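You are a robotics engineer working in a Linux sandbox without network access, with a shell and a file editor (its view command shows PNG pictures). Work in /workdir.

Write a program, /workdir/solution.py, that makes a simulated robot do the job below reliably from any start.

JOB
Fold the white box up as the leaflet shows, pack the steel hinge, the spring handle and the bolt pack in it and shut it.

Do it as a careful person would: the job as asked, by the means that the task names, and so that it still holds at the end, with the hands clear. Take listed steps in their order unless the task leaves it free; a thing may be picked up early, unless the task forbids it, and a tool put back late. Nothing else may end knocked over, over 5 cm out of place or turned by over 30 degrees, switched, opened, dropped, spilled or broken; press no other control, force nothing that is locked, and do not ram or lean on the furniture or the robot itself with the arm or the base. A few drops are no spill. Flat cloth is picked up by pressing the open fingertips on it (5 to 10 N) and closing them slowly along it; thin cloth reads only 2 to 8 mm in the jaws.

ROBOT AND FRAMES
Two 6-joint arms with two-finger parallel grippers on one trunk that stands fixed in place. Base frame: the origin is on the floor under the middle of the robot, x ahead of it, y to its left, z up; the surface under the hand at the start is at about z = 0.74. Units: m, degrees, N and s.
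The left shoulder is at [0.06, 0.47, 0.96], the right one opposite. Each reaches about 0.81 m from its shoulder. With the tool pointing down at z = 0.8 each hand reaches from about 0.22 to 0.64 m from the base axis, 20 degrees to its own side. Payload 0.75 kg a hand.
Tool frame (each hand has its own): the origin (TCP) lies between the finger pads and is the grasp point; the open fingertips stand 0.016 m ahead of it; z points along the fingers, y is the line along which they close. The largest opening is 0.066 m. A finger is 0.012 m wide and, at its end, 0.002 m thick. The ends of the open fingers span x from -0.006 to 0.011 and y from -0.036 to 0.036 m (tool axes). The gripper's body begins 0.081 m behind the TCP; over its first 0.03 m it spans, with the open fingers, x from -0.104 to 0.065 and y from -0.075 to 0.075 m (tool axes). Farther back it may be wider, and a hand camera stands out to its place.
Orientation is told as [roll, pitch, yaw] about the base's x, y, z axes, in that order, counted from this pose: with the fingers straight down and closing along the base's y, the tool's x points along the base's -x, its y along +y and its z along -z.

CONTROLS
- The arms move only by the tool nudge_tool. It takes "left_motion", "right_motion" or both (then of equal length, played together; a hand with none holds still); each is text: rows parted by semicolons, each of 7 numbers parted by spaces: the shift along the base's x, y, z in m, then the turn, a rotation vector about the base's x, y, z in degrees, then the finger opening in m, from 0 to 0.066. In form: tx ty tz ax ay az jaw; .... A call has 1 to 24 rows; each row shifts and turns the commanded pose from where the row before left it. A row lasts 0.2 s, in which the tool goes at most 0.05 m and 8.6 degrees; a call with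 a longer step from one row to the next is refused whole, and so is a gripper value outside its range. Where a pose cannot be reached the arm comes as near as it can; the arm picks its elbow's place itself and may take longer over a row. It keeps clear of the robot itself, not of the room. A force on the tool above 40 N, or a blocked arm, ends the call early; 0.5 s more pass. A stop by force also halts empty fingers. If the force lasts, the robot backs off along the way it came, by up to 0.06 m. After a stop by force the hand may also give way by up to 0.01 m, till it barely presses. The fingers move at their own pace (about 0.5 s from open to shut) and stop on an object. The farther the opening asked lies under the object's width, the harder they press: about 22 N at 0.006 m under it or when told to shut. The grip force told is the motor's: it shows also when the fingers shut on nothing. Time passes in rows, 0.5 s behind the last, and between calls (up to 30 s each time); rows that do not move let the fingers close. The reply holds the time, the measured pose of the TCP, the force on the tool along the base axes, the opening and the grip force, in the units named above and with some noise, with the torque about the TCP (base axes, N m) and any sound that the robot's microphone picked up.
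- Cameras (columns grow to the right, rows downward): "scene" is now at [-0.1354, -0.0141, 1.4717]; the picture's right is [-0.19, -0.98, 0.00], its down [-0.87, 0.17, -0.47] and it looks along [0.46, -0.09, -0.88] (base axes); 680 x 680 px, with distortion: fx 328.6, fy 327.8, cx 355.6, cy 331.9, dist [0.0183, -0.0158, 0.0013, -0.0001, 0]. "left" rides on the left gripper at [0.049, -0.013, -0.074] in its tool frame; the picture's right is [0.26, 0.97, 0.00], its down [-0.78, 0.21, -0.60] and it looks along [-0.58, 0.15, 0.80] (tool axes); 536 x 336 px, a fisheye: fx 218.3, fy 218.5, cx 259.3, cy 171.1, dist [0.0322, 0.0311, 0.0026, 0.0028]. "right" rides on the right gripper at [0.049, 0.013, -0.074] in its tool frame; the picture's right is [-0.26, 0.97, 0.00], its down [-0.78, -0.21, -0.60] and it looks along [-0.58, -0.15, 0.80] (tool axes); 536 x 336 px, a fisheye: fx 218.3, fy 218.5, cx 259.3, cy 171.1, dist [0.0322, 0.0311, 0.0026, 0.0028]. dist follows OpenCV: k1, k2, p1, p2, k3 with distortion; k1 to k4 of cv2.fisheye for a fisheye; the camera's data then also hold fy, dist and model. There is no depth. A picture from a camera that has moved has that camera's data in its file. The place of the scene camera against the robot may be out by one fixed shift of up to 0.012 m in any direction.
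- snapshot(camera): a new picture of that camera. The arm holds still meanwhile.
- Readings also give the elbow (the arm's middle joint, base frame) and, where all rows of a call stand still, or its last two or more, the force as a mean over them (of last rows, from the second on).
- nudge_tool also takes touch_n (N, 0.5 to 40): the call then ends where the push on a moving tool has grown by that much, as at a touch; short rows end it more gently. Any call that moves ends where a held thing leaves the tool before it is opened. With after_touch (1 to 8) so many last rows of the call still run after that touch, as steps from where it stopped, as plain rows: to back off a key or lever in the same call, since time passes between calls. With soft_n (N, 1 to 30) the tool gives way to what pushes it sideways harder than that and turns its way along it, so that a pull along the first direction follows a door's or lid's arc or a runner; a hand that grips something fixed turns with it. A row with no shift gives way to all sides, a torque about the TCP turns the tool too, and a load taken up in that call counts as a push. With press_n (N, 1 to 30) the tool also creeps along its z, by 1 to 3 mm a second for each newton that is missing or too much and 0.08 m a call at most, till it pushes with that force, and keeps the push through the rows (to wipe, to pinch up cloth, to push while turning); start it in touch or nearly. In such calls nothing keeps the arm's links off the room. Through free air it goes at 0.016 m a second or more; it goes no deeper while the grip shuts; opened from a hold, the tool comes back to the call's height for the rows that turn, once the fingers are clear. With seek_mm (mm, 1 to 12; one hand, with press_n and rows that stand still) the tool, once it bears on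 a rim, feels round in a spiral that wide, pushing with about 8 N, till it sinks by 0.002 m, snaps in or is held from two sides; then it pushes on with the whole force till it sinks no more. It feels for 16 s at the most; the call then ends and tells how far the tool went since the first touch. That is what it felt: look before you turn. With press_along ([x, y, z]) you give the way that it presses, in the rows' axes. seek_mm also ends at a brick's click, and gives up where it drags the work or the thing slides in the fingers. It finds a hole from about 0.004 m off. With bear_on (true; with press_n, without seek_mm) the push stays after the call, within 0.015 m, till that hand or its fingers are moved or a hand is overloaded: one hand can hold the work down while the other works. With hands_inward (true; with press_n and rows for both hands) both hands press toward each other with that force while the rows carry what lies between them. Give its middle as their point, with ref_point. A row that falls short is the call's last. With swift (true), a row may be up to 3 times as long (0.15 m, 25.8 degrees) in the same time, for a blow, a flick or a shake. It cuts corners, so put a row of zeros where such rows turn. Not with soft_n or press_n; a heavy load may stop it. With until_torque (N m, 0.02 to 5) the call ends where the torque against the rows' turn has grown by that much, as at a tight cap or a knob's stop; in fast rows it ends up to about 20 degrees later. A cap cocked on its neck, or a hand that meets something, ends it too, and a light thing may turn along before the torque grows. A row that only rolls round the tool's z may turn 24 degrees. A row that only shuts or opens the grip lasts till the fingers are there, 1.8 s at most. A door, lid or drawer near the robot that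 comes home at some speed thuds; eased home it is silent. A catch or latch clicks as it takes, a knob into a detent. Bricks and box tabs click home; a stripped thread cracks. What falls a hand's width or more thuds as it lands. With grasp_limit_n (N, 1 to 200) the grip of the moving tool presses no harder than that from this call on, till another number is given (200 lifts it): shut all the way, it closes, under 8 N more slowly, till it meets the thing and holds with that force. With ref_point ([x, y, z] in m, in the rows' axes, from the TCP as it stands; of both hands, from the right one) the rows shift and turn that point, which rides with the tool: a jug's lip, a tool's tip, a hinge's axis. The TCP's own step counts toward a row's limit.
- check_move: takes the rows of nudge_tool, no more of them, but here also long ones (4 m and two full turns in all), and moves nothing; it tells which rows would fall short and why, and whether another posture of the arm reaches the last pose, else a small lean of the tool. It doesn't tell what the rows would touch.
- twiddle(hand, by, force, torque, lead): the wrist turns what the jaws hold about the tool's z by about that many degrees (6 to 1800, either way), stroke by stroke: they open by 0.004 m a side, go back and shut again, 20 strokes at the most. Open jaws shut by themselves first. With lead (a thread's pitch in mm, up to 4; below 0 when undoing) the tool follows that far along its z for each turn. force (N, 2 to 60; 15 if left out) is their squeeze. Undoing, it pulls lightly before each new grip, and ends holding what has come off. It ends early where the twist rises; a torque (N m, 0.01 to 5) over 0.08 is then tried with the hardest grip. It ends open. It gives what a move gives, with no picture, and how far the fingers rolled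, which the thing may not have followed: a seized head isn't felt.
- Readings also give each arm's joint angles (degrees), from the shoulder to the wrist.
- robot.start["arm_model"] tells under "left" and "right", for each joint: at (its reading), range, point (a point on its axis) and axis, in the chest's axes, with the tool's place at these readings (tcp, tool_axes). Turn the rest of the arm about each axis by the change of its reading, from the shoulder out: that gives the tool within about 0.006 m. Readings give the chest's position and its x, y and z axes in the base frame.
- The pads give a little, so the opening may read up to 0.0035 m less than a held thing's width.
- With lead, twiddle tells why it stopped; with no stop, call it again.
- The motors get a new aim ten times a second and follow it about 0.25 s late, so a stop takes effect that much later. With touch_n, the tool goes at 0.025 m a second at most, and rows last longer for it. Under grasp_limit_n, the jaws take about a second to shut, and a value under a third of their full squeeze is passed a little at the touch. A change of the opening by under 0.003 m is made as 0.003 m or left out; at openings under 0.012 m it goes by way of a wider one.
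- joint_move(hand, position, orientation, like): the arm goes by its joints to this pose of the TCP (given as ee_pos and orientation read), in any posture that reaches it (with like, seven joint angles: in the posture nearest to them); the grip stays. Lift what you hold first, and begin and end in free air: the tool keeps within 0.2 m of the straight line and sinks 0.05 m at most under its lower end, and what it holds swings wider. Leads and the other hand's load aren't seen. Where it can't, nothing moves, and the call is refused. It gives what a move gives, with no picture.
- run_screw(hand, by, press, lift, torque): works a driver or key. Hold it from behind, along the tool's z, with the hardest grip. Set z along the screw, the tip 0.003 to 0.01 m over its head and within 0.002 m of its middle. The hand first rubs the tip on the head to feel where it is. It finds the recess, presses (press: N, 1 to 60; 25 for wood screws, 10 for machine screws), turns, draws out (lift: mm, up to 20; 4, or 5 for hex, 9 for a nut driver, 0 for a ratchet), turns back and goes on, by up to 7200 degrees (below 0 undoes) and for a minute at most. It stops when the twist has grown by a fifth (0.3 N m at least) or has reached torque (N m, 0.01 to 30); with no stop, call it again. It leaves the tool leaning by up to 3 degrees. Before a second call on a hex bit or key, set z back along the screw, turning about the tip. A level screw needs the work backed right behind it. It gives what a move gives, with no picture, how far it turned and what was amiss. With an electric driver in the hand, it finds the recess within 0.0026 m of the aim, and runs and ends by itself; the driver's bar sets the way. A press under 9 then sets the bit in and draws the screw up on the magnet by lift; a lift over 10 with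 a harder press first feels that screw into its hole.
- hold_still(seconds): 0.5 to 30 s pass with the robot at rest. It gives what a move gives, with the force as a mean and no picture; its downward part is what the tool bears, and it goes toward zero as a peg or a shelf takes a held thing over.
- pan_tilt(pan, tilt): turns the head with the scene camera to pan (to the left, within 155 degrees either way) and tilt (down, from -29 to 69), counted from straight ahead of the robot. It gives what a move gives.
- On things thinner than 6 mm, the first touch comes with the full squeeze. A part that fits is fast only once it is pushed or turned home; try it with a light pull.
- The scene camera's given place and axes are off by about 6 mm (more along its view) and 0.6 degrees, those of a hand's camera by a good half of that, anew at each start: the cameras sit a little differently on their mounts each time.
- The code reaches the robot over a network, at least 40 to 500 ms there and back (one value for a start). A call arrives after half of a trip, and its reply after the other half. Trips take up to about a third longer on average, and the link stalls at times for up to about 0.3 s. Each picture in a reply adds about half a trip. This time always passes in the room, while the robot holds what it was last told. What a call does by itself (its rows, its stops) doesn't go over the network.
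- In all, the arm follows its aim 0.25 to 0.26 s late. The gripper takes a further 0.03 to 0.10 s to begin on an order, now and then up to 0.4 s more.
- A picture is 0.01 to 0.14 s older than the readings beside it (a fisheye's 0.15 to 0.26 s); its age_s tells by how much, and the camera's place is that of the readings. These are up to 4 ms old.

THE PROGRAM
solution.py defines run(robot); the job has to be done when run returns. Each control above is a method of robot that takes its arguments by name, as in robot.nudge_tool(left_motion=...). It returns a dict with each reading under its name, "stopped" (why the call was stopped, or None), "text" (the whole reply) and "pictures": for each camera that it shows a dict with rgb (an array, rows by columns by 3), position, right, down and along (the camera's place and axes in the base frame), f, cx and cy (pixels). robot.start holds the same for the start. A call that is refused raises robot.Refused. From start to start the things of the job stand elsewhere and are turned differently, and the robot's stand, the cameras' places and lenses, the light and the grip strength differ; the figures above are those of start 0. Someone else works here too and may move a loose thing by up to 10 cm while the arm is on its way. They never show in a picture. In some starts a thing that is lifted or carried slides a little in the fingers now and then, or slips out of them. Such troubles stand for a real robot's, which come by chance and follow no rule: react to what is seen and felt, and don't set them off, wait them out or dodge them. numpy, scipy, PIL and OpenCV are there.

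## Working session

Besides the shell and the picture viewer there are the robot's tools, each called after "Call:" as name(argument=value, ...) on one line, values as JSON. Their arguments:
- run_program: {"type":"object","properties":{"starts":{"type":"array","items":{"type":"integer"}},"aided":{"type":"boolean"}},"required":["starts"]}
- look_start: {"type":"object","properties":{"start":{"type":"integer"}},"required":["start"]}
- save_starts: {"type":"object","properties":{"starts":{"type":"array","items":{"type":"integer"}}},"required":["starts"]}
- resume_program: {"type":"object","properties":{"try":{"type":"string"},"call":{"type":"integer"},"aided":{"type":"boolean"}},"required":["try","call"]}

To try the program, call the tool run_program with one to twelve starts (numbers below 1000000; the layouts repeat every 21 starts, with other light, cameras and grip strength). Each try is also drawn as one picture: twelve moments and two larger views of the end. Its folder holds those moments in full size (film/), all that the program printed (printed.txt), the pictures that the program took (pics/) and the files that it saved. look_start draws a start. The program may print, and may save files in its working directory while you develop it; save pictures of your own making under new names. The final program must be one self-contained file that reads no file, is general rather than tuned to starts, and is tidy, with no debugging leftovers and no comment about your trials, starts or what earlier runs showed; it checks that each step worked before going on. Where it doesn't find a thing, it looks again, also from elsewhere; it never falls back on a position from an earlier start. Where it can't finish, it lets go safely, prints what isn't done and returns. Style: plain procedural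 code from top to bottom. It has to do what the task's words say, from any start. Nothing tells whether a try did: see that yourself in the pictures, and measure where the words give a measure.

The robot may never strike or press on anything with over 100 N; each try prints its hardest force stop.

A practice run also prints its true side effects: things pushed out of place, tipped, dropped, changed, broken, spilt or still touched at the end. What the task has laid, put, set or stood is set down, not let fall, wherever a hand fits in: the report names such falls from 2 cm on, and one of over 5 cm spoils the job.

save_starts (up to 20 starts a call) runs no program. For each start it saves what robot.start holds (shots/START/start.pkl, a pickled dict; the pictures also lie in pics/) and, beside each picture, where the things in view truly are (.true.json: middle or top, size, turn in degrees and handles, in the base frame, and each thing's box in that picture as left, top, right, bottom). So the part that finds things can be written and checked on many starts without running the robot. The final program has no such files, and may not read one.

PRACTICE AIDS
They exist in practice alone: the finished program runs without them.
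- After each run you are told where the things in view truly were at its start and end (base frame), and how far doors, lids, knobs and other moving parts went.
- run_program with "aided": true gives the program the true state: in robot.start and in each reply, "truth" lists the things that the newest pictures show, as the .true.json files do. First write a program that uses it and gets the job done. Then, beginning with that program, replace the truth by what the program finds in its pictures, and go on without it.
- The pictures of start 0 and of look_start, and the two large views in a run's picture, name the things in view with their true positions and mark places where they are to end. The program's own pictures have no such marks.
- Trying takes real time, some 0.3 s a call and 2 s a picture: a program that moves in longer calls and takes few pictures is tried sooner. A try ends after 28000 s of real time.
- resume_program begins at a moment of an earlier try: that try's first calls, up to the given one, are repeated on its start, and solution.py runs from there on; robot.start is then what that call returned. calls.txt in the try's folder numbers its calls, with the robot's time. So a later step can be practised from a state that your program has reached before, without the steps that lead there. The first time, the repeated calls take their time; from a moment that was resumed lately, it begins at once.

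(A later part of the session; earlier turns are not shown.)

```bash
cd /workdir/dev; cat c_job.py z_run.py dbg2.py tb.py
```

```text
# ---------------------------------------------------------------- looking

STANDBY = {'left': tips_at(np.array([0.30, 0.31, 0.96]), tool_axes(-33, 10, 57), OPEN),
           'right': tips_at(np.array([0.30, -0.39, 0.98]), tool_axes(18, 15, 108), OPEN)}

# Survey views: the place on the blank to look at, then which way, how far and how rolled the hand leans.
FIRST_SURVEY = {'left': [((110, 0), 0, 30, 0), ((110, 0), -25, 35, -35), ((110, 0), 20, 35, 40), ((130, 30), -10, 20, 10)],
                'right': [((60, 0), 0, 30, 0), ((60, 0), -20, 20, -50), ((60, 0), 0, 5, -90), ((80, 0), 30, 20, 50)]}
SECOND_SURVEY = {'left': [((60, 0), 20, 30, -20), ((60, 20), 0, 0, -45), ((60, 20), 0, 12, 45), ((100, 0), -50, 45, 45),
                          ((40, -30), -35, 30, 105), ((40, 0), 0, 0, 125)],
                 'right': [((0, -60), 50, 42, 10), ((20, -60), -45, 38, 0), ((20, -30), 0, 28, -90), ((-60, -40), 0, 0, -125),
                           ((-60, -20), 0, 5, 20), ((-60, -30), 0, 0, 130)]}


def room(hand, pose, points=()):
    """How far (mm) the hand stays from the robot's deck, from the leaflet behind the table and from given points."""
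    middles, radii = balls(hand, inverse(hand, *pose[:2]), pose[2])
    along, across = table_place(middles)
    gaps = [np.hypot(np.maximum(middles[:, 0] - DECK_FRONT, 0), np.maximum(middles[:, 2] - DECK_TOP, 0)),
            np.where(along < 0.42, 0.9 * (0.63 + 0.45 * (middles[:, 2] - TABLE) - across), 1),
            np.where(radii > 0.0165, middles[:, 2] - TABLE, 1)]
    if len(points):
        gaps.append(np.where(np.arange(len(radii)) < 10, 1, cdist(middles, points).min(1)))
    return 1000 * (np.min(gaps, 0) - radii).min()


def viewpoint(hand, target, side, lean, roll, height=0.12):
    """A pose from which the hand's camera sees the target, drawn back as far as the arm's reach needs."""
    toward = heading_of(target - SHOULDER[hand])
    axes = tool_axes(toward + side, lean, toward + 90 + roll)
    tcp, _, _ = tips_at(target - axes[:, 2] * height / cos(lean), axes, OPEN)
    wrist = tcp - WRIST * axes[:, 2] - SHOULDER[hand]
    return tcp - unit(wrist * (1, 1, 0)) * max(np.linalg.norm(wrist) - 0.57, 0) * 1.1, axes, OPEN


def view_from(hand, pose):
    go(**{hand: pose})
    wait(0.5)
    return take(hand)


def stand_by(*hands):
    go(**{hand: STANDBY[hand] for hand in hands})


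def let_go():
    """Open both hands, draw them back along their fingers, raise them and put them out of the way."""
    S['anchored'] = False
    for hand in HANDS:
        take_stock(hand)
        tcp, axes, jaw = S['aim'][hand]
        if np.linalg.norm(tcp - STANDBY[hand][0]) > 0.05:
            jaw = min(OPEN, max(jaw, opening(hand) + 15))
            back = tcp - 0.06 * axes[:, 2]
            high = back + UP * np.clip(TABLE + 0.12 - back[2], 0, 0.12)
            for pose in ((tcp, axes, jaw), (back, axes, jaw), (high, axes, jaw)):
                try:
                    move_hand(hand, pose, step=12, rest=1)
                except RuntimeError as trouble:
                    print('While drawing back:', trouble)
        settle(hand)
        stand_by(hand)


def views_of(target):
    """Views of a place: from the head, again with the arms out of the way, then from each hand in turn."""
    yield take('scene')
    let_go()
    yield take('scene')
    for hand in HANDS:
        view = view_from(hand, viewpoint(hand, target, 0, 25, 0, 0.26))
        stand_by(hand)
        yield view


def look(*scans, turn=30):
    """Find the box anew. Each scan gives ranges for some folds; their angles are measured together."""
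    unsure = hanging_on(name for scan in scans for name in scan)
    sure = [number for number in NUMBER.values() if number not in unsure]
    for view in views_of(S['box'][0]):
        fits = [fit_box(view, guess, sure) for guess in (S['box'], seek_box(view, S['box'], 150, turn))]
        box, _, _, share = max(fits, key=lambda fit: fit[3])
        if share > 0.45:
            S['box'] = box
            for scan in scans:
                S['folds'].update(scan_folds(view, scan, hanging_on(scan)))
            return view
    raise RuntimeError('the box was not found')


def offset_from(box):
    """How far the box lies from that place: in mm along and across the table, and in degrees."""
    return np.r_[1000 * np.array(table_place(S['box'][0] - box[0])), wrap(S['box'][1] - box[1])]


def survey(aims):
    """Picture the flat blank from several postures of each arm, and calibrate if it lay still meanwhile."""
    view = look()
    before, seen = S['box'], [(view, match_blank(view))]
    for hand in HANDS:
        for (x, y), side, lean, roll in aims[hand]:
            pose = viewpoint(hand, box_point((x, y, 0)), side, lean, roll)
            if ease(hand, pose) > 0 and room(hand, pose) > 10:
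                view = view_from(hand, pose)
                seen.append((view, match_blank(view)))
        stand_by(hand)
    look()
    seen = [(view, matches) for view, matches in seen if matches]
    cameras = [view['camera'] for view, _ in seen]
    if np.abs(offset_from(before)).max() > 2.5 or 'scene' not in cameras or min(map(cameras.count, HANDS)) < 2:
        return False
    S['surveys'].append((before, seen))
    calibrate()
    for hand in HANDS:
        settle(hand)
    return True


def first_survey():
    stand_by(*HANDS)
    look(turn=90)
    return survey(FIRST_SURVEY)


def second_survey():
    return survey(SECOND_SURVEY)


# ---------------------------------------------------------------- carrying the parts

def find_part(name, *views):
    """Where a part lies, on the table or on the card, in these views or else in new ones."""
    for view in chain(views, views_of(S['parts'].get(name, (on_table(0.38, 0.4),))[0])):
        for on_card in (False, True):
            place = seek_part(view, name, on_table(0.3, 0.42), 300, on_card)
            if place:
                S['parts'][name] = place
                return place
    raise RuntimeError(f'the {name} was not found')


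def grip(name, place, style, jaw, height=0, back=0):
    """The hand round a part at a place. The style is: turned about or not, lean along it, lean across it."""
    flip, lean, tilt = style
    axes = rz(place[1] + flip) @ ry(-lean) @ rx(tilt) @ FINGERS_DOWN
    tcp = place[0] - axes @ (0.004, 0, 0.006)
    lowest = min((axes @ (x, y * PARTS[name][3] / 2000, TIP))[2] for x in (-0.001, 0.009) for y in (-1, 1))
    tcp[2] = TABLE - lowest + (height + (3.5 if name == 'steel hinge' else 1.5)) / 1000
    return tcp - back / 1000 * axes[:, 2], axes, jaw


def box_edges(box):
    return placed(panel_frames(level_frame(box), S['folds']), EDGE_PANEL, EDGE_POINT)


def plan_carry(name, goals):
    """The best hand, style of grip and goal for a part, and the least room (mm) that they leave."""
    source, width = S['parts'][name], PARTS[name][3]
    others = [part_corners(other, place) for other, place in S['parts'].items() if other != name]
    points = np.concatenate([box_edges(S['box'])[::2]] + others)
    best = (-np.inf,)
    for hand in HANDS:
        for style in product((0, 180), range(-15, 46, 6), (0,) if name == 'bolt pack' else (0, -9, 9, -18, 18)):
            def margin(place):
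                low, high = (grip(name, place, style, width + 20, height) for height in (0, 70))
                return min(ease(hand, low), ease(hand, high), room(hand, low, points), 18)

            cost = 0.1 * abs(style[1]) + 0.5 * abs(style[2])
            first = margin(source)
            for goal in goals[hand] if first - cost > best[0] else ():
                least = min(first, margin(goal))
                if least - cost > best[0]:
                    best = least - cost, hand, style, goal, least
    if len(best) == 1:
        raise RuntimeError(f'there is no free place for the {name}')
    return best[1:]


def carry_part(name, hand, style, goal, floor, over):
    """Pick a part up, carry it so many mm over the table and set it down on a floor of that height."""
    width, source = PARTS[name][3], S['parts'][name]
    view = view_from(hand, grip(name, source, style, OPEN, 25, 95))
    seen = seek_part(view, name, source[0], 20)
    if seen and np.linalg.norm(seen[0] - source[0]) < 0.02 and abs(wrap(seen[1] - source[1], 180)) < 15:
        source = seen[0], source[1] + wrap(seen[1] - source[1], 180)
    else:
        stand_by(hand)
        if np.linalg.norm(find_part(name)[0] - source[0]) > 0.005:
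            return
        go(**{hand: grip(name, source, style, OPEN, 25, 95)})
    jaw = min(OPEN, width + 26)
    move_hand(hand, [grip(name, source, style, jaw, 0, back) for back in (50, 0)], step=14)
    set_jaw(hand, 0)
    if width - 8 < opening(hand) < width + 12:
        move_hand(hand, grip(name, source, style, 0, over), step=12)
        go(**{hand: grip(name, goal, style, 0, over)})
        move_hand(hand, [grip(name, goal, style, 0, floor + height) for height in (12, 0)], step=10, rest=1)
    set_jaw(hand, min(OPEN, max(width, opening(hand)) + 10))
    tcp, axes, jaw = S['aim'][hand]
    move_hand(hand, [(tcp + 0.03 * UP, axes, jaw), (tcp + 0.08 * UP - 0.04 * axes[:, 2], axes, jaw)], step=15)
    stand_by(hand)


def work_places():
    """Where the box is to lie: for its first side, for its second, and for all the rest."""
    return [(on_table(along, S['edge'] + across), heading)
            for along, across, heading in ((0.275, 0.058, 53), (0.31, 0.072, 48), (0.275, 0.068, 78))]


def blend(a, b, part):
    return a[0] + (b[0] - a[0]) * part, a[1] + (b[1] - a[1]) * part


def swept_by_work():
    """Points of the table that the blank will pass over, or the hand that lifts its far side."""
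    stops = [S['box']] + work_places()
    points = [box_edges(blend(a, b, part))[::2] for a, b in zip(stops, stops[1:]) for part in np.linspace(0, 1, 7)]
    reach = np.stack(np.broadcast_arrays(*np.mgrid[-110:30:15, -235:-140:15], 0), -1).reshape(-1, 3)
    return np.concatenate(points + [stops[1][0] + reach @ rz(stops[1][1]).T / 1000])


def clearance(name, middles, headings, tree):
    """How far (mm) a part at each of these places would lie from the nearest of the points."""
    length, width = PARTS[name][:2]
    axis = np.stack([cos(headings), sin(headings)], -1) * (length - 0.6 * width) / 2000
    return 1000 * np.min([tree.query(middles[..., :2] + k * axis)[0] for k in (-1, -0.5, 0, 0.5, 1)], 0) - width / 2


def free_places(name, view, swept):
    """For each hand, the free places on the table where it best reaches the part again."""
    table = on_table(*np.mgrid[0.05:0.8:0.005, 0.15:0.7:0.005])
    taken = sample(~(view['wood'] & view['clear']), project(view, table)) > 0.7
    taken &= np.linalg.norm(table - S['parts'][name][0], axis=-1) > 0.065
    along, across = table_place(table)
    taken |= (along < 0.13) | (along > S['end']) | (across < S['edge']) | (across > 0.64)
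    tree = cKDTree(np.r_[table[taken], swept][:, :2])
    spots, places = table[::2, ::2][~taken[::2, ::2]], {}
    for hand in HANDS:
        away = (spots - SHOULDER[hand])[:, :2]
        headings = heading_of(away.T)
        free = clearance(name, spots, headings, tree)
        worth = np.minimum(free, 32) - 150 * np.maximum(np.linalg.norm(away, axis=1) - 0.58, 0)
        best = [k for k in np.argsort(-np.where(free > 12, worth, -np.inf))[:1] if free[k] > 12]
        places[hand] = [(spots[k], headings[k] + turn) for k in best for turn in (0, 180)]
    return places


def clear_the_way():
    """Set aside those parts that lie where the box is to be folded."""
    for _ in range(10):
        view = look()
        measure_table(view)
        swept = swept_by_work()
        tree = cKDTree(swept[:, :2])
        in_way = [name for name in PARTS if clearance(name, *find_part(name, view), tree) < 12]
        if not in_way:
            return True
        plans = [(name, *plan_carry(name, free_places(name, view, swept))) for name in in_way]
        name, hand, style, goal, least = max(plans, key=lambda plan: min(plan[4], 5))
        if least < -5:
            raise RuntimeError(f'the {name} is out of reach')
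        carry_part(name, hand, style, goal, 0, 35)
    return False


# ---------------------------------------------------------------- folding

def tow_once(goal):
    """Put a fingertip in the far slot and draw the blank toward the goal."""
    def finger(x, y, z, lean):
        return at(x, y, z, (lean, 0), 0, 30, -1)

    def lean_at(box):
        return np.clip(200 * (np.linalg.norm((box[0] - SHOULDER['right'])[:2]) - 0.43), 12, 30)

    start, lean = S['box'], lean_at(S['box'])
    play = np.clip(in_box_axes(goal[0] + rz(goal[1]) @ (0.075, -0.05, 0))[1] + 50, -11, 11)
    go(right=finger(62, -50, 40, lean))
    move(right=finger(62, -50, 5, lean), step=10)
    press = dict(press_n=5, press_along=DOWN)
    move(right=[finger(62, -50, 5, lean), finger(86, -50, 5, lean)], step=4, **press)
    path = []
    for part in np.linspace(0, 1, 9)[1:]:
        S['box'] = blend(start, goal, part)
        path.append(finger(86 - 8 * part, -50 + play * min(1, 3 * part), 5, lean_at(S['box'])))
    move(right=path, step=10, turn=3, **press)
    lag = (path[-1][0] - actual('right')[0]) * (1, 1, 0)
    move(right=(path[-1][0] + 0.8 * lag,) + path[-1][1:], step=4, **press)
    move(right=path[-1], step=4, **press)
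    lift_off('right', (-10, 0, 45))
    stand_by('right')


def tow():
    """Bring the flat blank to the table's edge, so that its near side overhangs."""
    goal = work_places()[0]
    for _ in range(5):
        look()
        if (np.abs(offset_from(goal)) < (20, 8, 7)).all():
            return True
        tow_once(goal)
    return False


# ---------------------------------------------------------------- the job

STEPS = [('measure the blank', first_survey), ('clear the way', clear_the_way), ('bring the blank to the edge', tow),
         ('measure the blank there', second_survey)]


def given_place(picture):
    u, _, v = np.linalg.svd([picture['right'], picture['down'], picture['along']])
    return u @ v, np.array(picture['position'], float)


def begin(robot):
    S.clear()
    S.update(robot=robot, reply=robot.start, heard=[], told={}, aim={}, way={}, wood={}, parts={}, surveys=[],
             errors={'left': np.zeros(16), 'right': np.zeros(16), 'scene': np.zeros(6)},
             mount={'scene': given_place(robot.start['pictures']['scene'])},
             box=(on_table(0.1, 0.4), 45.0), folds=dict.fromkeys(PANELS, 0.0), end=0.64, anchored=False)
    for hand in HANDS:
        (tcp, tool), (axes, eye) = reading(hand), given_place(robot.start['pictures'][hand])
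        S['mount'][hand] = axes @ tool, (eye - tcp) @ tool
        S['aim'][hand] = tcp, tool, OPEN
    for hand in HANDS:
        settle(hand)


def carry_out(task, step):
    """Try a step until its own check says that it has worked."""
    for _ in range(3):
        try:
            if step():
                return True
            print(f'It did not yet work to {task}.')
        except (RuntimeError, S['robot'].Refused) as trouble:
            print(f'Trouble while trying to {task}: {trouble}')
        let_go()
    return False


def run(robot):
    begin(robot)
    for number, (task, step) in enumerate(STEPS):
        if not carry_out(task, step):
            print('Not done:', '; '.join(task for task, _ in STEPS[number:]))
            return
    print('The box is folded, packed and shut.')


import pickle, base64, traceback, time
T = {}; LOG = []; STATES = {}; D = {'calls': 0}
SHORT = {'right side': 'RS', 'left side': 'LS', 'right front ear': 'RF', 'left front ear': 'LF', 'right back ear': 'RB', 'left back ear': 'LB', 'front wall': 'FW', 'wall top': 'WT', 'inner wall': 'IW', 'back wall': 'BW', 'lid': 'LID', 'left lid wing': 'LW', 'right lid wing': 'RW', 'lid flap': 'FL'}
MINE = dict(zip(['near side', 'far side', 'near front ear', 'far front ear', 'near back ear', 'far back ear', 'front wall', 'wall top', 'inner wall', 'back wall', 'lid', 'far wing', 'near wing', 'flap'], SHORT.values()))
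def fmt(v, f='%.0f'): return ','.join(f % x for x in np.ravel(v))
def light(): return {k: v for k, v in S.items() if k not in ('robot', 'reply', 'surveys')}
def slim(r): return {k: v for k, v in r.items() if k not in ('pictures', 'text', 'truth', 'arm_model')}
class Proxy:
    def __init__(s, r): s.r = r; s.start = r.start; s.Refused = r.Refused
    def __getattr__(s, k):
        def f(**kw):
            rep = getattr(s.r, k)(**kw); D['calls'] += 1
            for t in rep.get('truth', []): T[t['name'].replace('white box ', '')] = t
            if k == 'snapshot': LOG.append({'snap': kw['camera'], 'n': D['calls'], 'step': D.get('step'), 'pic': rep['pictures'][kw['camera']], 'rep': slim(S['reply']), 'T': dict(T), 'S': pickle.dumps(light())})
            else:
                odd = [l[:160] for l in rep['text'].split('\n') if l and not l.startswith(('clock', 'left_', 'right_', 'chest', 'head', 'stops so far')) and 'joints allow' not in l]
                if odd: print('   !!', D['calls'], odd)
            return rep
        return f
def true_box():
    t = T['white box']; return np.array([*t['centre'][:2], 0.74]), wrap(t['yaw'] - 90.0)
def tstate():
    if 'white box' not in T: return ''
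    c, a = true_box()
    return 's%.0f n%.0f a%.0f%s ' % (*(1000 * np.array(table_place(c))), a, ' TILT%s' % T['white box']['tilt'] if T['white box']['tilt'] else '') + ' '.join('%s%.0f' % (v, T[k]['now']) for k, v in SHORT.items() if k in T and abs(T[k]['now']) > 1.5)
def hook(name, after):
    f = globals()[name]
    def g(*a, **k):
        r = f(*a, **k); after(r, *a, **k); return r
    globals()[name] = g
def on_look(r, *scans, **k):
    e = ''
    if 'white box' in T: e = 'err ' + fmt(offset_from(true_box()), '%.1f')
    print('%3d look %s %s %s | %s' % (D['calls'], r['camera'][0], e, ' '.join('%s~%.0f' % (MINE[n], S['folds'][n]) for sc in scans for n in sc), tstate()))
def on_move(r, left=None, right=None, **k):
    s = '%3d   %s' % (D['calls'], tstate())
    for h, p in zip(HANDS, (left, right)):
        if p:
            tcp, R = actual(h); a = S['box'][1]
            s += ' | %s %s e %s F %s j%.0f' % (h[0], fmt(in_box_axes(tcp + TIP * R[:, 2])), fmt(rz(-a) @ (tcp - S['aim'][h][0]) * 1000), fmt(rz(-a) @ S['reply'][h + '_contact_force']), opening(h))
    D.setdefault('trace', []).append(s)
def on_cal(r):
    print('    cal views', [len(seen) for _, seen in S['surveys']], 'L', fmt(S['errors']['left'], '%.1f'), 'R', fmt(S['errors']['right'], '%.1f'))
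def on_carry(r, name, hand, style, goal, *a):
    t = T.get(name); print('%3d carry %s %s %s to %s' % (D['calls'], name, hand, style, fmt(1000 * np.array(table_place(goal[0])))), 'was off ' + fmt((np.array(t['centre'][:2]) - goal[0][:2]) * 1000) if t else '')
hook('look', on_look); hook('move', on_move); hook('calibrate', on_cal); hook('carry_part', on_carry)
_print = print
def print(*a):
    _print(*a); D.setdefault('trace', []).append('## ' + ' '.join(map(str, a)))
def run(robot):
    robot = Proxy(robot); names = [f.__name__ for _, f in STEPS]; todo = STAGES or names
    try:
        if RESUME:
            S.update(pickle.loads(base64.b64decode(RESUME[1]))); D['calls'] = S.pop('calls'); S.update(robot=robot, reply=robot.start, surveys=[])
            todo = STAGES or names[names.index(RESUME[0]):]
        else: begin(robot)
        for name in todo:
            STATES[name] = pickle.dumps(dict(light(), calls=D['calls'])); D['step'] = name; print('==', name, D['calls'], 't%.0f' % S['reply']['clock'])
            if not carry_out(name, globals()[name]): print('FAILED', name); break
        STATES['end'] = pickle.dumps(dict(light(), calls=D['calls']))
    except Exception: print(traceback.format_exc()[-900:])
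    pickle.dump(LOG, open('log.pkl', 'wb')); pickle.dump(STATES, open('states.pkl', 'wb')); open('trace.txt', 'w').write('\n'.join(D.get('trace', [])))
    if not RESUME: pickle.dump([(b, [({k: v for k, v in view.items() if not (isinstance(v, np.ndarray) and v.ndim == 2)}, m) for view, m in seen]) for b, seen in S['surveys']], open('surveys.pkl', 'wb'))
import pickle,glob,json,time,sys
exec(open('/workdir/dev/a_kin.py').read()+open('/workdir/dev/b_see.py').read()+open('/workdir/dev/c_job.py').read())
np.set_printoptions(precision=2,suppress=True,linewidth=200)
TN={'right side':'near side','left side':'far side','right front ear':'near front ear','left front ear':'far front ear','right back ear':'near back ear','left back ear':'far back ear','front wall':'front wall','wall top':'wall top','inner wall':'inner wall','back wall':'back wall','lid':'lid','left lid wing':'far wing','right lid wing':'near wing','lid flap':'flap'}
def given(p):
    u,_,v=np.linalg.svd([p['right'],p['down'],p['along']]); return u@v,np.array(p['position'],float)
def boot(st):
    S.clear(); S.update(reply=st,errors={'left':np.zeros(16),'right':np.zeros(16),'scene':np.zeros(6)},wood={},parts={},edge=0.191,end=0.62,folds={n:0.0 for n in PANELS},mount={'scene':given(st['pictures']['scene'])})
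    for h in HANDS:
        p,R=reading(h); a,e=given(st['pictures'][h]); S['mount'][h]=(a@R,R.T@(e-p))
def shot(s):
    st=pickle.load(open(f'/workdir/shots/{s}/start.pkl','rb')); boot(st)
    return st,{t['name']:t for t in json.load(open(glob.glob(f'/workdir/shots/{s}/pics/*scene.true.json')[0]))['things']}
def tbox(T): t=T['white box']; return np.array([*t['centre'][:2],TABLE]),wrap(t['yaw']-90)
def overlay(view,box,folds,z=3,size=(180,150),at=None):
    fr=panel_frames(level_frame(box) if np.ndim(box[1])==0 else box,folds); pa,fl,px,no,ba=visible_edges(view,fr,range(15))
    c=project(view,at if at is not None else box[0]+[0,-0.04,0.03])-np.array(size)/2
    im=cv2.warpAffine(view['rgb'][:,:,::-1].copy(),np.array([[z,0,-z*c[0]],[0,z,-z*c[1]]]),(size[0]*z,size[1]*z),flags=cv2.INTER_CUBIC)
    for p,b in zip(px,ba): cv2.circle(im,tuple(np.round((p-c)*z).astype(int).tolist()),1,(255,0,0) if b else (0,0,255),-1)
    return im
def sheet(ims,cols):
    while len(ims)%cols: ims.append(ims[0]*0)
    cv2.imwrite('/workdir/dev/m.png',np.vstack([np.hstack(ims[i:i+cols]) for i in range(0,len(ims),cols)]))
```

```bash
cd /workdir/dev; cat e6.py
```

```text
DOWN = [0, 0, -1]
def wait(s): S['last'] = S['robot'].hold_still(seconds=s)
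def look(): S['box'] = true_box()
def lane(s, n, z=0): return np.array([(s + n) * 0.7071, (s - n) * 0.7071, TABLE + z])
def swing(h, pose, floor=0.0):
    """Waypoints from the present aim to a pose, evenly in the joints and no lower than both ends."""
    a = S['aim'][h]; q0, q1 = ik(h, *a[:2])[0], ik(h, *pose[:2])[0]
    n = int(np.abs(q1 - q0).max() / 15) + 1; path = []
    for s in np.linspace(0, 1, n + 1)[1:-1]:
        p, R = fk(h, q0 + (q1 - q0) * s)
        p[2] = max(p[2], a[0][2] + (pose[0][2] - a[0][2]) * s)
        path.append((p, R, pose[2], ZERO))
    return path + [pose]
def go(**kw): return move(**{h: swing(h, p) for h, p in kw.items()}, step=0.04, turn=8)
def lift(h, d=(0, 0, 40)):
    move(**{h: shift(h, np.array(d, float))}, step=0.015); p, R = actual(h); place(h, p + [0, 0, 0.003], R)
def hold(h, H, F=8):
    move(**{h: [H(25), H(6)]}, step=0.012); move(**{h: H(6)}, rest=3, press_n=F, press_along=DOWN, bear_on=True)
def setup():
    begin(S['robot']); snap('scene'); look()
    S['offset'] = {'left': np.array([-0.5, 0.11, -0.25, 0.51, 1.72, -0.79]), 'right': np.array([-1.05, 0.69, -0.82, 2.19, 1.36, -2.05])}
    for h in HANDS: S['aim'][h] = actual(h) + (S['aim'][h][2], ZERO)
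    S['edge'] = 0.195
    move(left=(np.array([0.36, 0.28, 0.92]), R_DOWN, 0.06, ZERO))
def tow(c, a, y=-47, t0=14, t1=30):
    look(); c0, a0 = S['box']
    H = lambda x, z, t=t0: at(x, y, z, (t, 0), 0, 0.03, -1)
    go(right=H(62, 30)); move(right=H(62, 5), step=0.01)
    move(right=[H(62, 5), H(92, 5)], step=0.004, press_n=5, press_along=DOWN); log('slot', 'r')
    path = []; start = c0 + rz(a0) @ [0.018, 0, 0]
    for s in np.linspace(0, 1, 9)[1:]:
        S['box'] = (start + (c - start) * s, a0 + (a - a0) * s); path.append(H(75, 5, t0 + (t1 - t0) * s))
    move(right=path, step=0.01, turn=3, press_n=5, press_along=DOWN); log('towed', 'r')
    lift('right', (-10, 0, 40)); log('off', 'r')
def bring():
    tow(lane(0.28, S['edge'] + 0.055), 53); look()
def arc(th, sy, r=42): return sy * (86.5 + r * cs(th)[0]), 1.5 + r * cs(th)[1]
def side1():
    G = lambda th, jaw=0.0, r=16, rise=0.0: grip_side(th, -35, 20, jaw, r, rise)
    LP = lambda z: at(65, 118, z, (-15, -10), 90)
    back = G(42, OPEN, 16, 19); out = lambda d: (back[0] + rz(S['box'][1]) @ np.array(d) / 1000,) + back[1:]
    go(left=LP(60), right=out([0, -45, 50])); move(left=LP(12), right=out([0, -45, 0]), step=0.015)
    move(left=LP(-4), step=0.005); log('tilt', 'l'); print(T['left side']['centre'])
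    move(right=back, step=0.01); log('under', 'r'); snap('right')
    move(right=G(42, 0, 16, 19), rest=3); log('pinch', 'r')
    move(left=LP(90), right=G(45, r=19), step=0.01); log('down', 'r')
    move(right=[G(t, r=19) for t in range(55, 136, 10)], step=0.01, turn=6); log('top', 'r')
    move(right=[G(t, r=19) for t in range(125, 84, -10)], step=0.01, turn=6); log('back', 'r')
    carry(lane(0.31, S['edge'] + 0.07), 48)
def carry(c, a):
    G = lambda jaw=0.0, r=19, rise=0.0: grip_side(85, -35, 20, jaw, r, rise)
    c0, a0 = S['box']; path = []
    for s in np.linspace(0, 1, 5)[1:]:
        S['box'] = (c0 + (c - c0) * s, a0 + (a - a0) * s); path.append(G(rise=1))
    move(right=path, step=0.01, turn=4); log('carried', 'r')
    move(right=G(0.03), rest=2); move(right=G(0.03, 90), step=0.02); log('free')
def side2():
    look()
    L = lambda y, z, ly=-25: at(42, y, z, (-28, ly), 90, 0.04, 1)
    HR = lambda z: at(-25, -3, z, (24, 5), 10)
    go(left=L(160, 80)); go(right=HR(90)); move(left=L(160, -14), step=0.02); hold('right', HR, 10); log('hold', 'r')
    A = lambda th: L(*arc(th, 1), -25 + max(th, 0) / 10)
    move(left=[A(th) for th in list(range(-20, 141, 10)) + [148]], step=0.01); wait(8); log('top', 'lr')
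    move(left=[A(th) for th in range(140, 69, -10)] + [L(110, 90, -15)], step=0.012); log('rest')
    L = lambda y, z, ly=-30: at(42, y, z, (-26, ly), 95)
    A = lambda th: L(*arc(th, -1, 44), -30 + (th - 60) / 6)
    go(left=L(-130, 90)); move(left=L(-130, 45), step=0.015)
    move(left=[A(th) for th in list(range(60, 141, 10)) + [148]], step=0.01); wait(8); log('top', 'lr')
    move(left=[A(th) for th in range(140, 69, -10)] + [L(-110, 90)], step=0.012); lift('right', (0, 0, 80)); log('rest')
def turn_box():
    look(); G = lambda jaw=0.0, r=19: grip_side(87, -35, 20, jaw, r)
    go(right=G(0.04, 90), left=at(130, 130, 130, (0, 0), 90)); move(right=G(0.04), step=0.015); move(right=G(), rest=3)
    carry(lane(0.275, S['edge'] + 0.065), 78)
def ear(h, sx, sy, flip, top, pause=0):
    look(); E = lambda phi, jaw=0.0, z=30: grip_ear(sx, sy, phi, flip, jaw, z)
    go(**{h: E(0, 0.05, 85)}); move(**{h: E(0, 0.05)}, step=0.015); move(**{h: E(0)}, rest=3); log('pinch', h[0])
    move(**{h: [E(t) for t in np.linspace(0, top, 12)]}, step=0.01); log('ear', h[0])
    if pause: wait(pause)
    move(**{h: [E(t) for t in np.linspace(top, 85, 5)]}, step=0.01); move(**{h: E(85, 0.025)}, rest=2); move(**{h: E(85, 0.025, 90)}, step=0.02); log('rest')
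def ears_front():
    look(); HR = lambda z: at(-150, -10, z, (10, 0), 90)
    go(right=HR(90)); hold('right', HR, 6)
    ear('left', 1, 1, 0, 148, 8); ear('left', 1, -1, 180, 148, 8); lift('right', (0, 0, 90))
def ears_back():
    look(); HL = lambda z: at(115, -40, z, (-20, 0), 0)
    go(left=HL(90)); hold('left', HL, 6)
    ear('right', -1, -1, 0, 150, 8); ear('right', -1, 1, 0, 150, 8); lift('left', (0, 0, 90)); snap('scene')
def front():
    look(); HR = lambda z: at(-17, -15, z, (20, 12), -10)
    L = lambda x, y, z, lean, jaw=0.0: at(x, y, z, lean, 0, jaw, -1)
    go(left=L(225, 35, 60, (-50, 5)), right=HR(90)); move(left=L(225, 35, -28, (-50, 5)), step=0.02); hold('right', HR, 10); log('hold', 'r')
    A = lambda th: L(81.5 + (97 - th / 20) * cs(th)[0], 35 - th * 0.3, (97 - th / 20) * cs(th)[1], (-50 + max(th, 0) * 0.4, 5 - th * 0.17))
    move(left=[A(th) for th in (-17, -10, 0, 10)], step=0.008); log('hook', 'l')
    move(left=[A(th) for th in range(20, 51, 10)], step=0.01); log('50', 'l')
    move(left=[A(th) for th in range(60, 81, 10)], step=0.01); log('80', 'l')
def servo(h, poses, tag, gain=0.7, most=0.014, step=0.006):
    extra = np.zeros(3)
    for pose in poses:
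        ok = move(**{h: (pose[0] + extra,) + pose[1:]}, step=step)
        miss = pose[0] - actual(h)[0]
        extra = np.clip(extra + gain * miss, -most, most); 
        if not ok: break
    log(tag, h[0])
def B(x, z, jaw=0.0, lean=-10): return at(x, 8, z, (lean, -10), 0, jaw, -1)
def roll():
    servo('left', [B(x, z, 0.06, -18) for x, z in ((95, 92), (80, 92), (66, 89), (54, 83), (48, 75), (54, 68), (56, 61))], 'roll')
    servo('left', [B(x, z, j / 1000, t) for x, z, j, t in ((58, 54, 60, -15), (56, 46, 58, -12), (54, 38, 52, -9), (54, 30, 42, -6), (59, 23, 30, -4))], 'down', most=0.008)
def click():
    Q = lambda z, t, j: at(77, 8, z, (t, -10), 0, j)
    move(left=[Q(14, 0, 0.04), Q(8, 0, 0.04)], step=0.005, rest=1); log('low', 'l')
    for z, t, j in ((10, -3, .03), (12, -6, 0), (12, -6, 0), (10, 0, 0), (7, 6, 0), (4, 10, 0.0)):
        move(left=Q(z, t, j), step=0.005, rest=2); log('squeeze', 'l')
    move(left=Q(8, 0, 0.03), step=0.005, rest=2); log('open', 'l')
    move(left=Q(80, -10, 0.03), step=0.015); lift('right', (0, 0, 80)); log('off'); snap('scene'); snap('left')
def FRONT(jaw=0.0, z=12): return at(78, -10, z, (0, -12), 0, jaw)
def lid_up():
    look(); R = lambda x, z, t=45: at(x, -40, z, (t, 12), 90)
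    go(left=FRONT(0.04, 80), right=R(-375, 90)); move(left=FRONT(0.04), right=R(-360, 20), step=0.015); move(left=FRONT(), rest=3); log('pinch', 'l')
    tip = lambda deg: turned(FRONT(), (81.5, 0, 0), (0, 1, 0), deg)
    move(left=[tip(5), tip(11)], turn=3); log('tipped', 'l'); print(T['lid']['centre'])
    move(right=R(-305, 20), step=0.015); log('under', 'r')
    A = lambda th, r: R(-81.5 - r * cs(th)[0], r * cs(th)[1])
    move(left=[tip(8), tip(4), tip(0), FRONT(z=10)], right=[A(th, 222) for th in (10, 15, 20, 25)], step=0.015); log('25', 'lr')
    move(right=[A(th, 222 - th / 5) for th in range(35, 96, 10)], step=0.02); log('90', 'lr')
    move(right=[R(-40, 198), R(-12, 188)], step=0.015); log('lid', 'lr'); wait(8)
    move(right=[R(-80, 205), R(-150, 200), R(-230, 185), R(-300, 200, 35)], step=0.02); log('rest'); snap('scene')
def wing(sy, top=115):
    look(); bw, lid = ang('BW'), ang('LID')
    W = lambda phi, jaw=0.0, back=0.0: grip_wing(sy, bw, lid, phi, 0, 1, jaw, back)
    go(right=W(0, 0.06, 80)); move(right=W(0, 0.06), step=0.015); move(right=W(0), rest=3); log('pinch', 'r')
    move(right=[W(t) for t in np.linspace(0, top, 10)], step=0.01); log('wing', 'r'); wait(8)
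    move(right=[W(t) for t in np.linspace(top, 60, 5)], step=0.01); move(right=W(60, 0.025), rest=2); move(right=W(60, 0.025, 100), step=0.02); log('rest')
def wings(): wing(-1); wing(1)
def flap():
    bw, lid = ang('BW'), ang('LID')
    F = lambda t, phi, jaw=0.0, back=0.0: grip_flap(bw - 18 * t, lid - 12 * t, phi, -20, 1, jaw, back)
    go(right=F(0, 0, 0.06, 60)); move(right=F(0, 0, 0.06), step=0.015); move(right=F(0, 0), rest=3); log('pinch', 'r')
    move(right=[F(t, 100 * t) for t in np.linspace(0, 1, 11)], step=0.01); log('flap', 'r'); wait(8)
    move(right=[F(1 - t, 100 - 45 * t) for t in np.linspace(0, 1, 6)], step=0.01); log('back', 'r')
    move(right=F(0, 55, 0.03), rest=2); move(right=F(0, 55, 0.03, 50), step=0.02); log('rest'); snap('scene')
def over(xy, z, heading, lean, jaw):
    R = tool(heading, lean, heading + 90)
    return (np.array([xy[0], xy[1], TABLE + z]) - TIP * R[:, 2], R, jaw, ZERO)
def fetch(h, name, width, z, spot, heading, lean=22):
    t = truth()[name]; xy = np.array(t['centre'][:2]); d = xy - SHOULDER[h][:2]; az = np.degrees(np.arctan2(d[1], d[0]))
    yaw = (t['yaw'] - az + 90) % 180 - 90 + az; wide = min(OPEN, width + 0.03)
    go(**{h: over(xy, 0.09, yaw, lean, wide)}); move(**{h: over(xy, z, yaw, lean, wide)}, step=0.015); move(**{h: over(xy, z, yaw, lean, 0)}, rest=3); log('grip', h[0])
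    move(**{h: over(xy, 0.10, yaw, lean, 0)}, step=0.015); wait(0.5); log('lifted', h[0])
    c, a = S['box']; to = (c + rz(a) @ [spot[0] / 1000, spot[1] / 1000, 0])[:2]
    go(**{h: over(to, 0.10, a + heading, lean, 0)}); move(**{h: over(to, z + 0.003, a + heading, lean, 0)}, step=0.012, rest=1); log('down', h[0])
    j = S['last'][h + '_opening'] + 0.012
    move(**{h: over(to, z + 0.003, a + heading, lean, j)}, rest=2); move(**{h: over(to, 0.11, a + heading, lean, j)}, step=0.02)
def pack():
    lift('left', (0, 0, 90)); snap('scene'); look()
    fetch('left', 'steel hinge', 0.05, 0.001, (-25, 35), 180)
    fetch('left', 'spring handle', 0.024, 0.004, (38, 0), -90, 36)
    go(left=at(130, 100, 150, (-10, -10), 90))
    move(right=shift('right', np.array([0, -60, 60.])))
    fetch('right', 'bolt pack', 0.04, 0.004, (-22, -38), 0, 25)
    move(right=shift('right', np.array([0, -60, 90.]))); go(right=at(-150, -150, 200, (20, 20), 90)); snap('scene'); log('packed')
    for k in ('steel hinge', 'spring handle', 'bolt pack'): print(k, np.round(rz(-S['box'][1]) @ (np.array(T[k]['centre']) - S['box'][0]) * 1000), T[k]['yaw'] - S['box'][1], T[k]['tilt'])
def on_wing(sy, bw, lid, y, u=114, d=30):
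    hinge, along, inward = lid_axes(bw, lid); p = hinge + u * along + d * inward
    return at(p[0], sy * y, p[2], (-6, -26) if sy > 0 else (40, 24), -90 if sy > 0 else 75)
def track(tag, gain=0.7, most=0.025, step=0.012, **paths):
    extra = S.setdefault('extra', {})
    for poses in zip(*paths.values()):
        goals = dict(zip(paths, poses))
        ok = move(**{h: (g[0] + extra.get(h, ZERO),) + g[1:] for h, g in goals.items()}, step=step)
        for h, g in goals.items(): extra[h] = np.clip(extra.get(h, ZERO) + gain * (g[0] - actual(h)[0]), -most, most)
        log(tag, [h[0] for h in paths])
def on_lid(bw, lid, y, u=105, w=-1.5, jaw=0.052, lean=(40, 28)):
    hinge, along, inward = lid_axes(bw, lid); p = hinge + u * along + w * inward
    return at(p[0], y, p[2], lean, -90, jaw, 1)
def PUSH(bw, lid, u=115, w=-1.5, t=45): return on_lid(bw, lid, -25, u, w, 0.0, (t, 12))
def corner(sy, bw, lid, o, w=0, u=105, t=22, jaw=66):
    hinge, along, inward = lid_axes(bw, lid); side = np.array([0, sy, 0])
    psi = min(68, 186 - bw - lid) if sy > 0 else 126 - bw - lid; u += 5 * sy
    across, deep = side * cs(t)[0] + inward * cs(t)[1], inward * cs(t)[0] - side * cs(t)[1]
    d = (jaw * cs(t)[1] - 1.5 - w) / cs(t)[0] - 6 * cs(psi)[1]
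    return pose_at(hinge + u * along + (82.5 + o) * side + d * deep - jaw / 2 * across, cs(psi)[0] * deep - cs(psi)[1] * along, across, jaw / 1000)
def raise_lid():
    look(); bw, lid = 25, 10
    go(right=PUSH(bw, lid, 225, 30, 52), left=corner(1, 88, 18, 125, 25)); move(right=[PUSH(bw, lid, 205, -35, 52), PUSH(bw, lid, 135, -25, 52)], step=0.02); log('under', 'r')
    move(right=[PUSH(b, 12, 135, -10, 52) for b in (45, 60, 75)], step=0.02); log('up', 'r')
    move(right=[PUSH(88, 15, 125), PUSH(92, 22)], step=0.02); log('up', 'r'); wait(4)
    move(right=PUSH(75, 14, w=-25), step=0.02); log('rest'); snap('scene')
def tuck():
    look(); both = lambda *L: dict(left=[corner(1, *k) for k in L], right=[corner(-1, *k) for k in L])
    go(right=corner(-1, 75, 14, 35, 25)); move(right=[corner(-1, 75, 14, 35), corner(-1, 88, 18, 35)], step=0.015); log('in', 'r'); move(left=corner(1, 88, 18, 35, 25), step=0.02)
    for k in ((88, 18, 35), (88, 18, 5), (88, 18, -22), (91, 26, -22), (91, 34, -22), (91, 42, -22), (91, 52, -20), (91, 62, -10)):
        move(**both(k), step=0.01); log('tuck', 'lr'); assert np.linalg.norm(true_box()[0] - S['box'][0]) < 0.03
    move(**both((91, 62, 20, 5), (91, 62, 30, 40)), step=0.012); log('free'); snap('scene')
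    if ang('LID') < 48: raise Exception('not in')
def nose(lid, o, w=0, t=22, jaw=66):
    hinge, along, inward = lid_axes(90, lid); side = np.array([0, 1, 0])
    across, deep = along * cs(t)[0] + inward * cs(t)[1], inward * cs(t)[0] - along * cs(t)[1]
    d = (jaw * cs(t)[1] - 1.5 - w) / cs(t)[0]
    return pose_at(hinge + (153 + o) * along + 10 * side + d * deep - jaw / 2 * across, cs(15)[0] * deep - cs(15)[1] * side, across, jaw / 1000)
def shut():
    look(); STOP = lambda x, z=22: at(x, -10, z, (30, 15), -90)
    go(right=STOP(-125, 70), left=nose(60, 42, 50)); move(right=[STOP(-110), STOP(-88)], left=nose(60, 42, 14), step=0.012); log('stop', 'lr')
    for k, x in (((60, 42, 2), -86), ((61, 22), -82), ((62, 0), -76), ((64, -18), -70), ((70, -20), -70), ((76, -20), -70), ((80, -12), -74), ((80, 12), -86)):
        move(left=nose(*k), right=STOP(x), step=0.008); log('flap', 'lr')
    move(left=nose(80, 15, 40), right=STOP(-120, 60), step=0.012); log('free'); snap('scene')
    if ang('LID') < 74: raise Exception('flap not in')
def press():
    look(); P = lambda z: at(45, 0, z, (-10, -15), 0)
    go(left=P(110)); move(left=[P(80), P(60)], step=0.008); log('press', 'l')
    move(left=P(52), step=0.005, rest=2); log('press', 'l'); move(left=P(42), step=0.005, rest=2); log('press', 'l'); move(left=P(32), step=0.005, rest=2); log('press', 'l'); wait(8)
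    move(left=P(120), step=0.015); log('free'); wait(20); snap('scene'); snap('left'); log('later')
STAGES = ['setup', 'bring', 'side1', 'side2', 'turn_box', 'ears_front', 'ears_back', 'front', 'roll', 'click', 'lid_up', 'wings', 'flap', 'pack', 'raise_lid', 'tuck', 'shut']
```

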